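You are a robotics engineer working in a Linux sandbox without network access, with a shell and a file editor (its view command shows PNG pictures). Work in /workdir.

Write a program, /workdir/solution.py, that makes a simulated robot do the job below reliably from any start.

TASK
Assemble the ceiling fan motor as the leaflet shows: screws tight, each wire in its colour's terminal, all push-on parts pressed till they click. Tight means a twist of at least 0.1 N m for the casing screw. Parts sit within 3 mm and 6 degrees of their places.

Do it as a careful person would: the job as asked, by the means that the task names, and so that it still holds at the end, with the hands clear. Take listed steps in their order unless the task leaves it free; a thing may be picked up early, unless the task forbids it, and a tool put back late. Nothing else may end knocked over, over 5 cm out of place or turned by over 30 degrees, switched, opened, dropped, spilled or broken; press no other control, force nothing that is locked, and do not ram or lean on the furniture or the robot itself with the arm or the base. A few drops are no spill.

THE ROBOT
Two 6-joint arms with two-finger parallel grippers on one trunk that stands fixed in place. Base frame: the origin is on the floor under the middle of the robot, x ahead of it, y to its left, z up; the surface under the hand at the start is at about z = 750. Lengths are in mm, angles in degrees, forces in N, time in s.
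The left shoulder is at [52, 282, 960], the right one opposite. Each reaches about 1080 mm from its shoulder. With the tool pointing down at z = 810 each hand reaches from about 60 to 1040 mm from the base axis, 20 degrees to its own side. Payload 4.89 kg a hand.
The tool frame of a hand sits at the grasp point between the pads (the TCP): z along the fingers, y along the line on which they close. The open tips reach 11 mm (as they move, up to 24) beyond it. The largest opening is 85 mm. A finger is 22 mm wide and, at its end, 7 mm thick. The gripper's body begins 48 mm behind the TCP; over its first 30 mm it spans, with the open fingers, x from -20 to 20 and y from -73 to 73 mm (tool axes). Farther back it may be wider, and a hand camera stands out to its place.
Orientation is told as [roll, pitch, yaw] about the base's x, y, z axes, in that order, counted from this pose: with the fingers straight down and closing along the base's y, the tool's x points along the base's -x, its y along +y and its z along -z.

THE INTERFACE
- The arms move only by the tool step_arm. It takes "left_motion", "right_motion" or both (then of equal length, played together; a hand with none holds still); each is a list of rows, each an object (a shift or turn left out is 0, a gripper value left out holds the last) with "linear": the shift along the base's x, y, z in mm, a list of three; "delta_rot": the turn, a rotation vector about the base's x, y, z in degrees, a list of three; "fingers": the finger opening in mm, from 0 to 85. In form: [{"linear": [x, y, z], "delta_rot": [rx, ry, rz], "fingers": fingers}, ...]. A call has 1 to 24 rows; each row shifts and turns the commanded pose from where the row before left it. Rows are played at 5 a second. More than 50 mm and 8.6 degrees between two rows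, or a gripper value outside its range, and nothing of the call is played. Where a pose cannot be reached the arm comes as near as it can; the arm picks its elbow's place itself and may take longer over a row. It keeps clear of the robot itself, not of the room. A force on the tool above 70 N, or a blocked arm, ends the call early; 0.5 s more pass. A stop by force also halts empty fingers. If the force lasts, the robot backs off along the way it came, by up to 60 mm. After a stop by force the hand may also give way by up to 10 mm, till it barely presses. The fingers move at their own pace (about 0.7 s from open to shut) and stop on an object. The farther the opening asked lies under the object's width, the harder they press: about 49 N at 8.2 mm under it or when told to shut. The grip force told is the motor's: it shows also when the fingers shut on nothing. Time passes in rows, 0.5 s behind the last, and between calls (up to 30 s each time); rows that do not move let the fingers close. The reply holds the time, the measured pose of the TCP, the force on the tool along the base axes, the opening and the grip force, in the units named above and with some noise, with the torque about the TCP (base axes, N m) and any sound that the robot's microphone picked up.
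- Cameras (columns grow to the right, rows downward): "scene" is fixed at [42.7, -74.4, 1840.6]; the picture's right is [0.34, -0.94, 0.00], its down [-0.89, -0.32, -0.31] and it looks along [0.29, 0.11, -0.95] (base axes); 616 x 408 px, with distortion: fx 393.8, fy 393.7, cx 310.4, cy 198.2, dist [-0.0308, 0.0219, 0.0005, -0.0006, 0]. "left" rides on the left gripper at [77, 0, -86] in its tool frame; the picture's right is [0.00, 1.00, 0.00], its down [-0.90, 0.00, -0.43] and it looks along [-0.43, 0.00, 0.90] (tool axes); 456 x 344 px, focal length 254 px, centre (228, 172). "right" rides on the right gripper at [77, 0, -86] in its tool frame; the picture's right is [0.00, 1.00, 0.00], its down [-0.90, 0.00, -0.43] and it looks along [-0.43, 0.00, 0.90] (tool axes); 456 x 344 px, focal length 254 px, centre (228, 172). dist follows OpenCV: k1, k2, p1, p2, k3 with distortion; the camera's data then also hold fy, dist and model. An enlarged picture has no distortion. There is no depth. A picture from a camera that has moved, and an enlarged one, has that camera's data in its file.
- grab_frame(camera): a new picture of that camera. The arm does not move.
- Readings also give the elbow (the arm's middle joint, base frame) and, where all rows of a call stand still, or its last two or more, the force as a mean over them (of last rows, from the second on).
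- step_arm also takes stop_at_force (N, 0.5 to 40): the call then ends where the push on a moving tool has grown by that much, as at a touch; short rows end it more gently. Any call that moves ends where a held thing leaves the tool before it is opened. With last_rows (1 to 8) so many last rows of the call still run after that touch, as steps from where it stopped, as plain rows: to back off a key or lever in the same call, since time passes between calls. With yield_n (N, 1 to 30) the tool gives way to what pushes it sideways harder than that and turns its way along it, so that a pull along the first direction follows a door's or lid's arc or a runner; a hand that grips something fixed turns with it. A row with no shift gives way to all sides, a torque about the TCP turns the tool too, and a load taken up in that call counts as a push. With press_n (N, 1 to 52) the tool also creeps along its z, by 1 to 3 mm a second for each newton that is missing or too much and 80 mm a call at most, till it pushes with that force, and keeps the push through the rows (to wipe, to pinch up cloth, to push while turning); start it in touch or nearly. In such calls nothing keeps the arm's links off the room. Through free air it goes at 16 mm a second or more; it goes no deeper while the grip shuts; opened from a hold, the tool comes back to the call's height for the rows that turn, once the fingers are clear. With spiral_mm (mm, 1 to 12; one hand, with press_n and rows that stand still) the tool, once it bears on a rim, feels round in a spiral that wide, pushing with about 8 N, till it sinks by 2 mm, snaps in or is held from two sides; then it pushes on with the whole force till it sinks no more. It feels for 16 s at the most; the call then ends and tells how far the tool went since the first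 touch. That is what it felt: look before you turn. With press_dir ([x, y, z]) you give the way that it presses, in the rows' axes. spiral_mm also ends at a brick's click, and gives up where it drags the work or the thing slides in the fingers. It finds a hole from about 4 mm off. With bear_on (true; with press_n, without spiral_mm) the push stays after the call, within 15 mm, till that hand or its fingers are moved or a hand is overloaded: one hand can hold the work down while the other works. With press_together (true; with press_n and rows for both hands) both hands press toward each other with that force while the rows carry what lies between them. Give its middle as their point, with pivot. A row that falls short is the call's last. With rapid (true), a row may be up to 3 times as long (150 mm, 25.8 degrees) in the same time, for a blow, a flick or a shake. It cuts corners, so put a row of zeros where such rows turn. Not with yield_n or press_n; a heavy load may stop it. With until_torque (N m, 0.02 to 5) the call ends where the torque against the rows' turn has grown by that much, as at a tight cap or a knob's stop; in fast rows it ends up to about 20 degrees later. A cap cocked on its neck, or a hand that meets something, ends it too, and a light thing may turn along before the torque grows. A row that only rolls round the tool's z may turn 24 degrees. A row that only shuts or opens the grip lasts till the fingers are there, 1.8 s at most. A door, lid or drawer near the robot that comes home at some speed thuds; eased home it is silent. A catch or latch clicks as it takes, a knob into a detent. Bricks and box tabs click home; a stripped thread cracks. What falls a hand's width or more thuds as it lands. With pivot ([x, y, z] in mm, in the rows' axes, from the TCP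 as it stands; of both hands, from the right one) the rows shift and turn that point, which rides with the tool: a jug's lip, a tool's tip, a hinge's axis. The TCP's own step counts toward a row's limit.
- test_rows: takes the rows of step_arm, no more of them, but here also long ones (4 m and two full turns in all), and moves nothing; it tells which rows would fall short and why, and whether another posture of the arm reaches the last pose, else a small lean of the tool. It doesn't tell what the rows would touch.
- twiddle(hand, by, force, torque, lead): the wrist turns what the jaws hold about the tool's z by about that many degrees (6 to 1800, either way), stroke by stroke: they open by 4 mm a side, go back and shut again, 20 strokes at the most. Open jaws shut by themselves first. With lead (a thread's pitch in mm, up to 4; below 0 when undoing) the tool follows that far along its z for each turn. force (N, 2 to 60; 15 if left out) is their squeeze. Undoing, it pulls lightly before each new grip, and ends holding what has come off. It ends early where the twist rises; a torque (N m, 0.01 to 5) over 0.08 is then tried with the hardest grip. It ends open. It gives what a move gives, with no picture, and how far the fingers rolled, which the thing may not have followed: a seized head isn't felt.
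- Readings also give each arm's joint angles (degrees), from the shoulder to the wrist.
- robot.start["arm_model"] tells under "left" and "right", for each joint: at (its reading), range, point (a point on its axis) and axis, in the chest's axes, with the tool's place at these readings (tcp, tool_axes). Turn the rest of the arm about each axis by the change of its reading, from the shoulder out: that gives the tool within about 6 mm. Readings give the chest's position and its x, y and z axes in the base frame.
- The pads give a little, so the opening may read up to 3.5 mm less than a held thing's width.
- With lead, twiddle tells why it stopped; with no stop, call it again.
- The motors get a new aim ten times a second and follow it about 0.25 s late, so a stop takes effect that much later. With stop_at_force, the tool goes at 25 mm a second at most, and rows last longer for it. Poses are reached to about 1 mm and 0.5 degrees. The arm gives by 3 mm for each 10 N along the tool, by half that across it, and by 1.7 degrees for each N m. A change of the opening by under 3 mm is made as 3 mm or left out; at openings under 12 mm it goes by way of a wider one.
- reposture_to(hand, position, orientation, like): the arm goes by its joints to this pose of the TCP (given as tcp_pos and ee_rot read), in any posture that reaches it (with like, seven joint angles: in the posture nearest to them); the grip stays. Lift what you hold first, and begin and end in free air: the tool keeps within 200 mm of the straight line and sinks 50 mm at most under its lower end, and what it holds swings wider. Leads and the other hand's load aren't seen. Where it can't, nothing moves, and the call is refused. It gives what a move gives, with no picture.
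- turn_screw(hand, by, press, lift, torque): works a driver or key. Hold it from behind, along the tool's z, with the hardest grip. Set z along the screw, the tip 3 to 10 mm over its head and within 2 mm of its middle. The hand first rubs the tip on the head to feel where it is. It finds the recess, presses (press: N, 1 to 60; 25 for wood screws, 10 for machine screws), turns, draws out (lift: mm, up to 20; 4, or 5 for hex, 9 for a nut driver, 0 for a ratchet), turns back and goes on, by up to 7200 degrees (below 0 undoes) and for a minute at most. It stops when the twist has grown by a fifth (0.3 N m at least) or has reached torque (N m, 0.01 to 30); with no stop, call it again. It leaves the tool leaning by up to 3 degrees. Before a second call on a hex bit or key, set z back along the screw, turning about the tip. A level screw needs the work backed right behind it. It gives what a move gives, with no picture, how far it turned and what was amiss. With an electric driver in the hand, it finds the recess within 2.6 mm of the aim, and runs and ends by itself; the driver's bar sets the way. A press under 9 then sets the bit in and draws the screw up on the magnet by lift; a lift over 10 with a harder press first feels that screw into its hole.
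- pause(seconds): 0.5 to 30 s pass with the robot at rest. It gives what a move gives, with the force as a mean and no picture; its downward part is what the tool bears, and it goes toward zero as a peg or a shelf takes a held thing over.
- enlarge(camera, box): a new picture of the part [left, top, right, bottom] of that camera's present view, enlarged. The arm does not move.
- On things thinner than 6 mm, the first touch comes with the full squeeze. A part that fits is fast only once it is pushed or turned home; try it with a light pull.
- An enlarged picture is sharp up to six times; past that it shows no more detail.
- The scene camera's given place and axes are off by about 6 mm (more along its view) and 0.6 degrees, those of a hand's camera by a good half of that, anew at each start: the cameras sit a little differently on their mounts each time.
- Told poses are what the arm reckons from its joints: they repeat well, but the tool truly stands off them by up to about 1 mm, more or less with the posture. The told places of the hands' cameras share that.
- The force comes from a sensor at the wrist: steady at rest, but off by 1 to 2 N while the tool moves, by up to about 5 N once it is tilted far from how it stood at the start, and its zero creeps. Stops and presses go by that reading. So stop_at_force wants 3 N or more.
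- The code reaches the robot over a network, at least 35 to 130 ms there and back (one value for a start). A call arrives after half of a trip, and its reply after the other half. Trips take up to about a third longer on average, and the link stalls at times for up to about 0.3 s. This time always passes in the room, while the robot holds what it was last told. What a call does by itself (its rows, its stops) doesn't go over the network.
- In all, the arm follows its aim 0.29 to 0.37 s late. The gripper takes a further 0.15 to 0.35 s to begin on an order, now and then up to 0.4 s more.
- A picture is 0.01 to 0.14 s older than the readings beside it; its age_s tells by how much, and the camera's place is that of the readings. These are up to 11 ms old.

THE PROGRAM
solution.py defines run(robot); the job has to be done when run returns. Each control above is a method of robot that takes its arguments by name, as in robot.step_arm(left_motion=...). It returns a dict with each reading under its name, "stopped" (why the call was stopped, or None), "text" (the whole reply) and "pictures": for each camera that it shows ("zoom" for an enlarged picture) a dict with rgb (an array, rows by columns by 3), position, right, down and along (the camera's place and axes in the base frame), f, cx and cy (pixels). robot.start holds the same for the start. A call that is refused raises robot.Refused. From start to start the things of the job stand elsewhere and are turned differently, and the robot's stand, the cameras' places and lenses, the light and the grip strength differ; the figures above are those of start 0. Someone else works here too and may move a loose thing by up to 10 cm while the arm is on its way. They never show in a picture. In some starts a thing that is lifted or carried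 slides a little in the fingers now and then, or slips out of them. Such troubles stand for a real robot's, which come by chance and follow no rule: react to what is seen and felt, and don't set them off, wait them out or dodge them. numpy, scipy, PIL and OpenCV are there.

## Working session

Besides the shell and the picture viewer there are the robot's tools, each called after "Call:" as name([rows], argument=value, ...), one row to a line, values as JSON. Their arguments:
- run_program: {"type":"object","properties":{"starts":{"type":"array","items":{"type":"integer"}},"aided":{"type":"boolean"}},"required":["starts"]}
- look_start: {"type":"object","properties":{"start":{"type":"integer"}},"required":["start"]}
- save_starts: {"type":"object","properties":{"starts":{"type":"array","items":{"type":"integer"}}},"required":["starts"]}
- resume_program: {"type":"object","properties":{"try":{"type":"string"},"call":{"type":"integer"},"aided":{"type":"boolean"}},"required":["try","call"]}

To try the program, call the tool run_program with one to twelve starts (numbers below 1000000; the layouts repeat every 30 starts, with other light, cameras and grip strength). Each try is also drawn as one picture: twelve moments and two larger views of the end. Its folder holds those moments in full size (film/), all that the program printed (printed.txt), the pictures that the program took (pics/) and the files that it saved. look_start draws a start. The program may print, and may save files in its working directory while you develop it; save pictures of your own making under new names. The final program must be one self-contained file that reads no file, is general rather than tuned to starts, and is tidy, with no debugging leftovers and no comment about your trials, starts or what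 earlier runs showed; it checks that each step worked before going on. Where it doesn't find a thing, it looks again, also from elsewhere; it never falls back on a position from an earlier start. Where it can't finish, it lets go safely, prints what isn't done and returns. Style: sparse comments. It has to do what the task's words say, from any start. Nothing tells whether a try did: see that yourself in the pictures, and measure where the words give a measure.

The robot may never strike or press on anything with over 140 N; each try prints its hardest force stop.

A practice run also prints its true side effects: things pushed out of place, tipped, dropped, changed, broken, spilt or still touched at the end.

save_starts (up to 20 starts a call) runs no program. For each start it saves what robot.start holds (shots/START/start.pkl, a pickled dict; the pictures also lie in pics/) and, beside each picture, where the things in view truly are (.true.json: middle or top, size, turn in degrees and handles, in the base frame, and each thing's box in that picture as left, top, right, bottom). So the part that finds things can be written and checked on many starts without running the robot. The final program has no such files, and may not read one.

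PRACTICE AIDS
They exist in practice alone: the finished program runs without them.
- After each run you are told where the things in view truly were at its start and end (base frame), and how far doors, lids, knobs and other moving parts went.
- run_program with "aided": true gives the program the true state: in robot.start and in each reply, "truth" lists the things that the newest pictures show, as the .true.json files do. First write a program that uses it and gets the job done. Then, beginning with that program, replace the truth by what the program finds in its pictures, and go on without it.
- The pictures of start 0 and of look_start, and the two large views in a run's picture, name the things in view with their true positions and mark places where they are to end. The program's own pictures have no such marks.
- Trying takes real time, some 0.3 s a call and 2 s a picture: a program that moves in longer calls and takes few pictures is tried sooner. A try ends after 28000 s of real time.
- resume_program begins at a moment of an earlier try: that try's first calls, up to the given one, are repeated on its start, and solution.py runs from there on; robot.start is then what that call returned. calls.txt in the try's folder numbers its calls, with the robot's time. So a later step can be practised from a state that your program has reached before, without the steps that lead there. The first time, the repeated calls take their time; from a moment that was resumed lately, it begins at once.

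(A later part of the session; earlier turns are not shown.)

View /workdir/m.png

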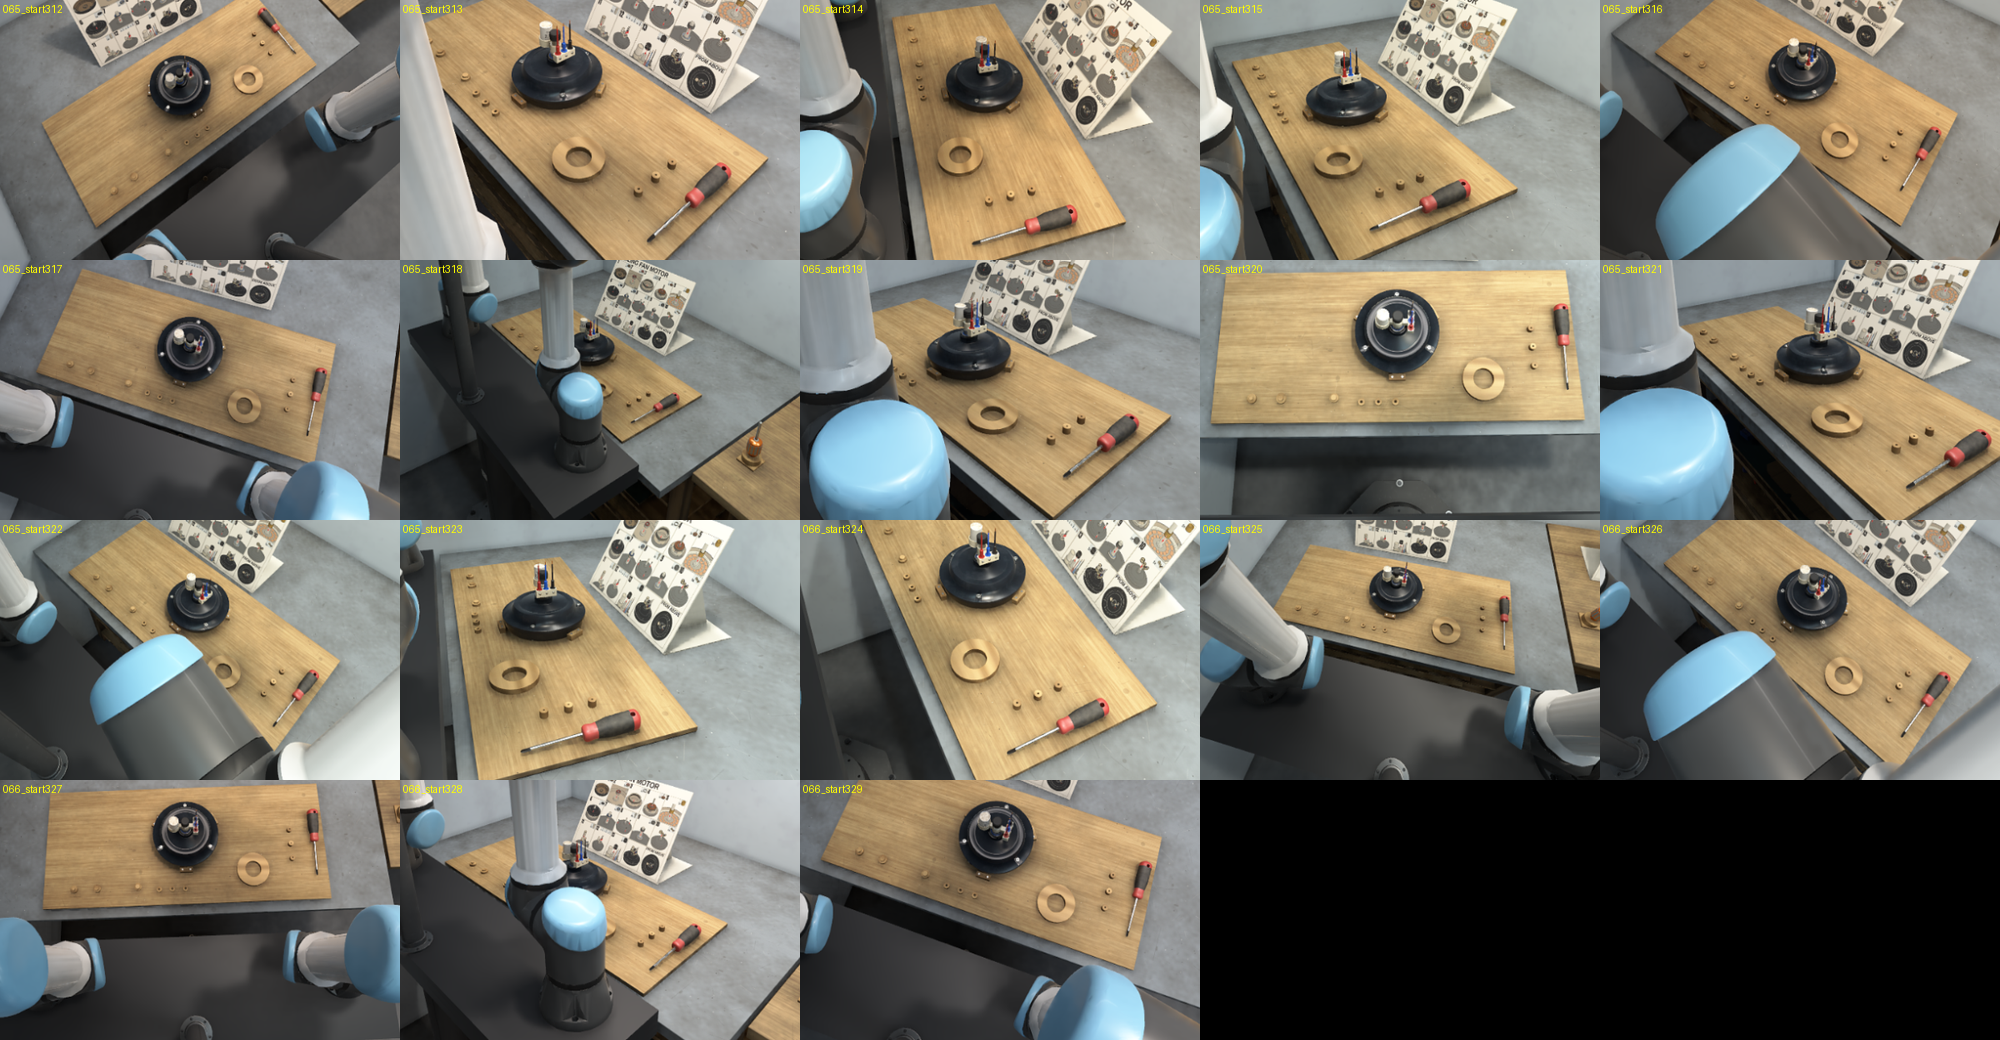

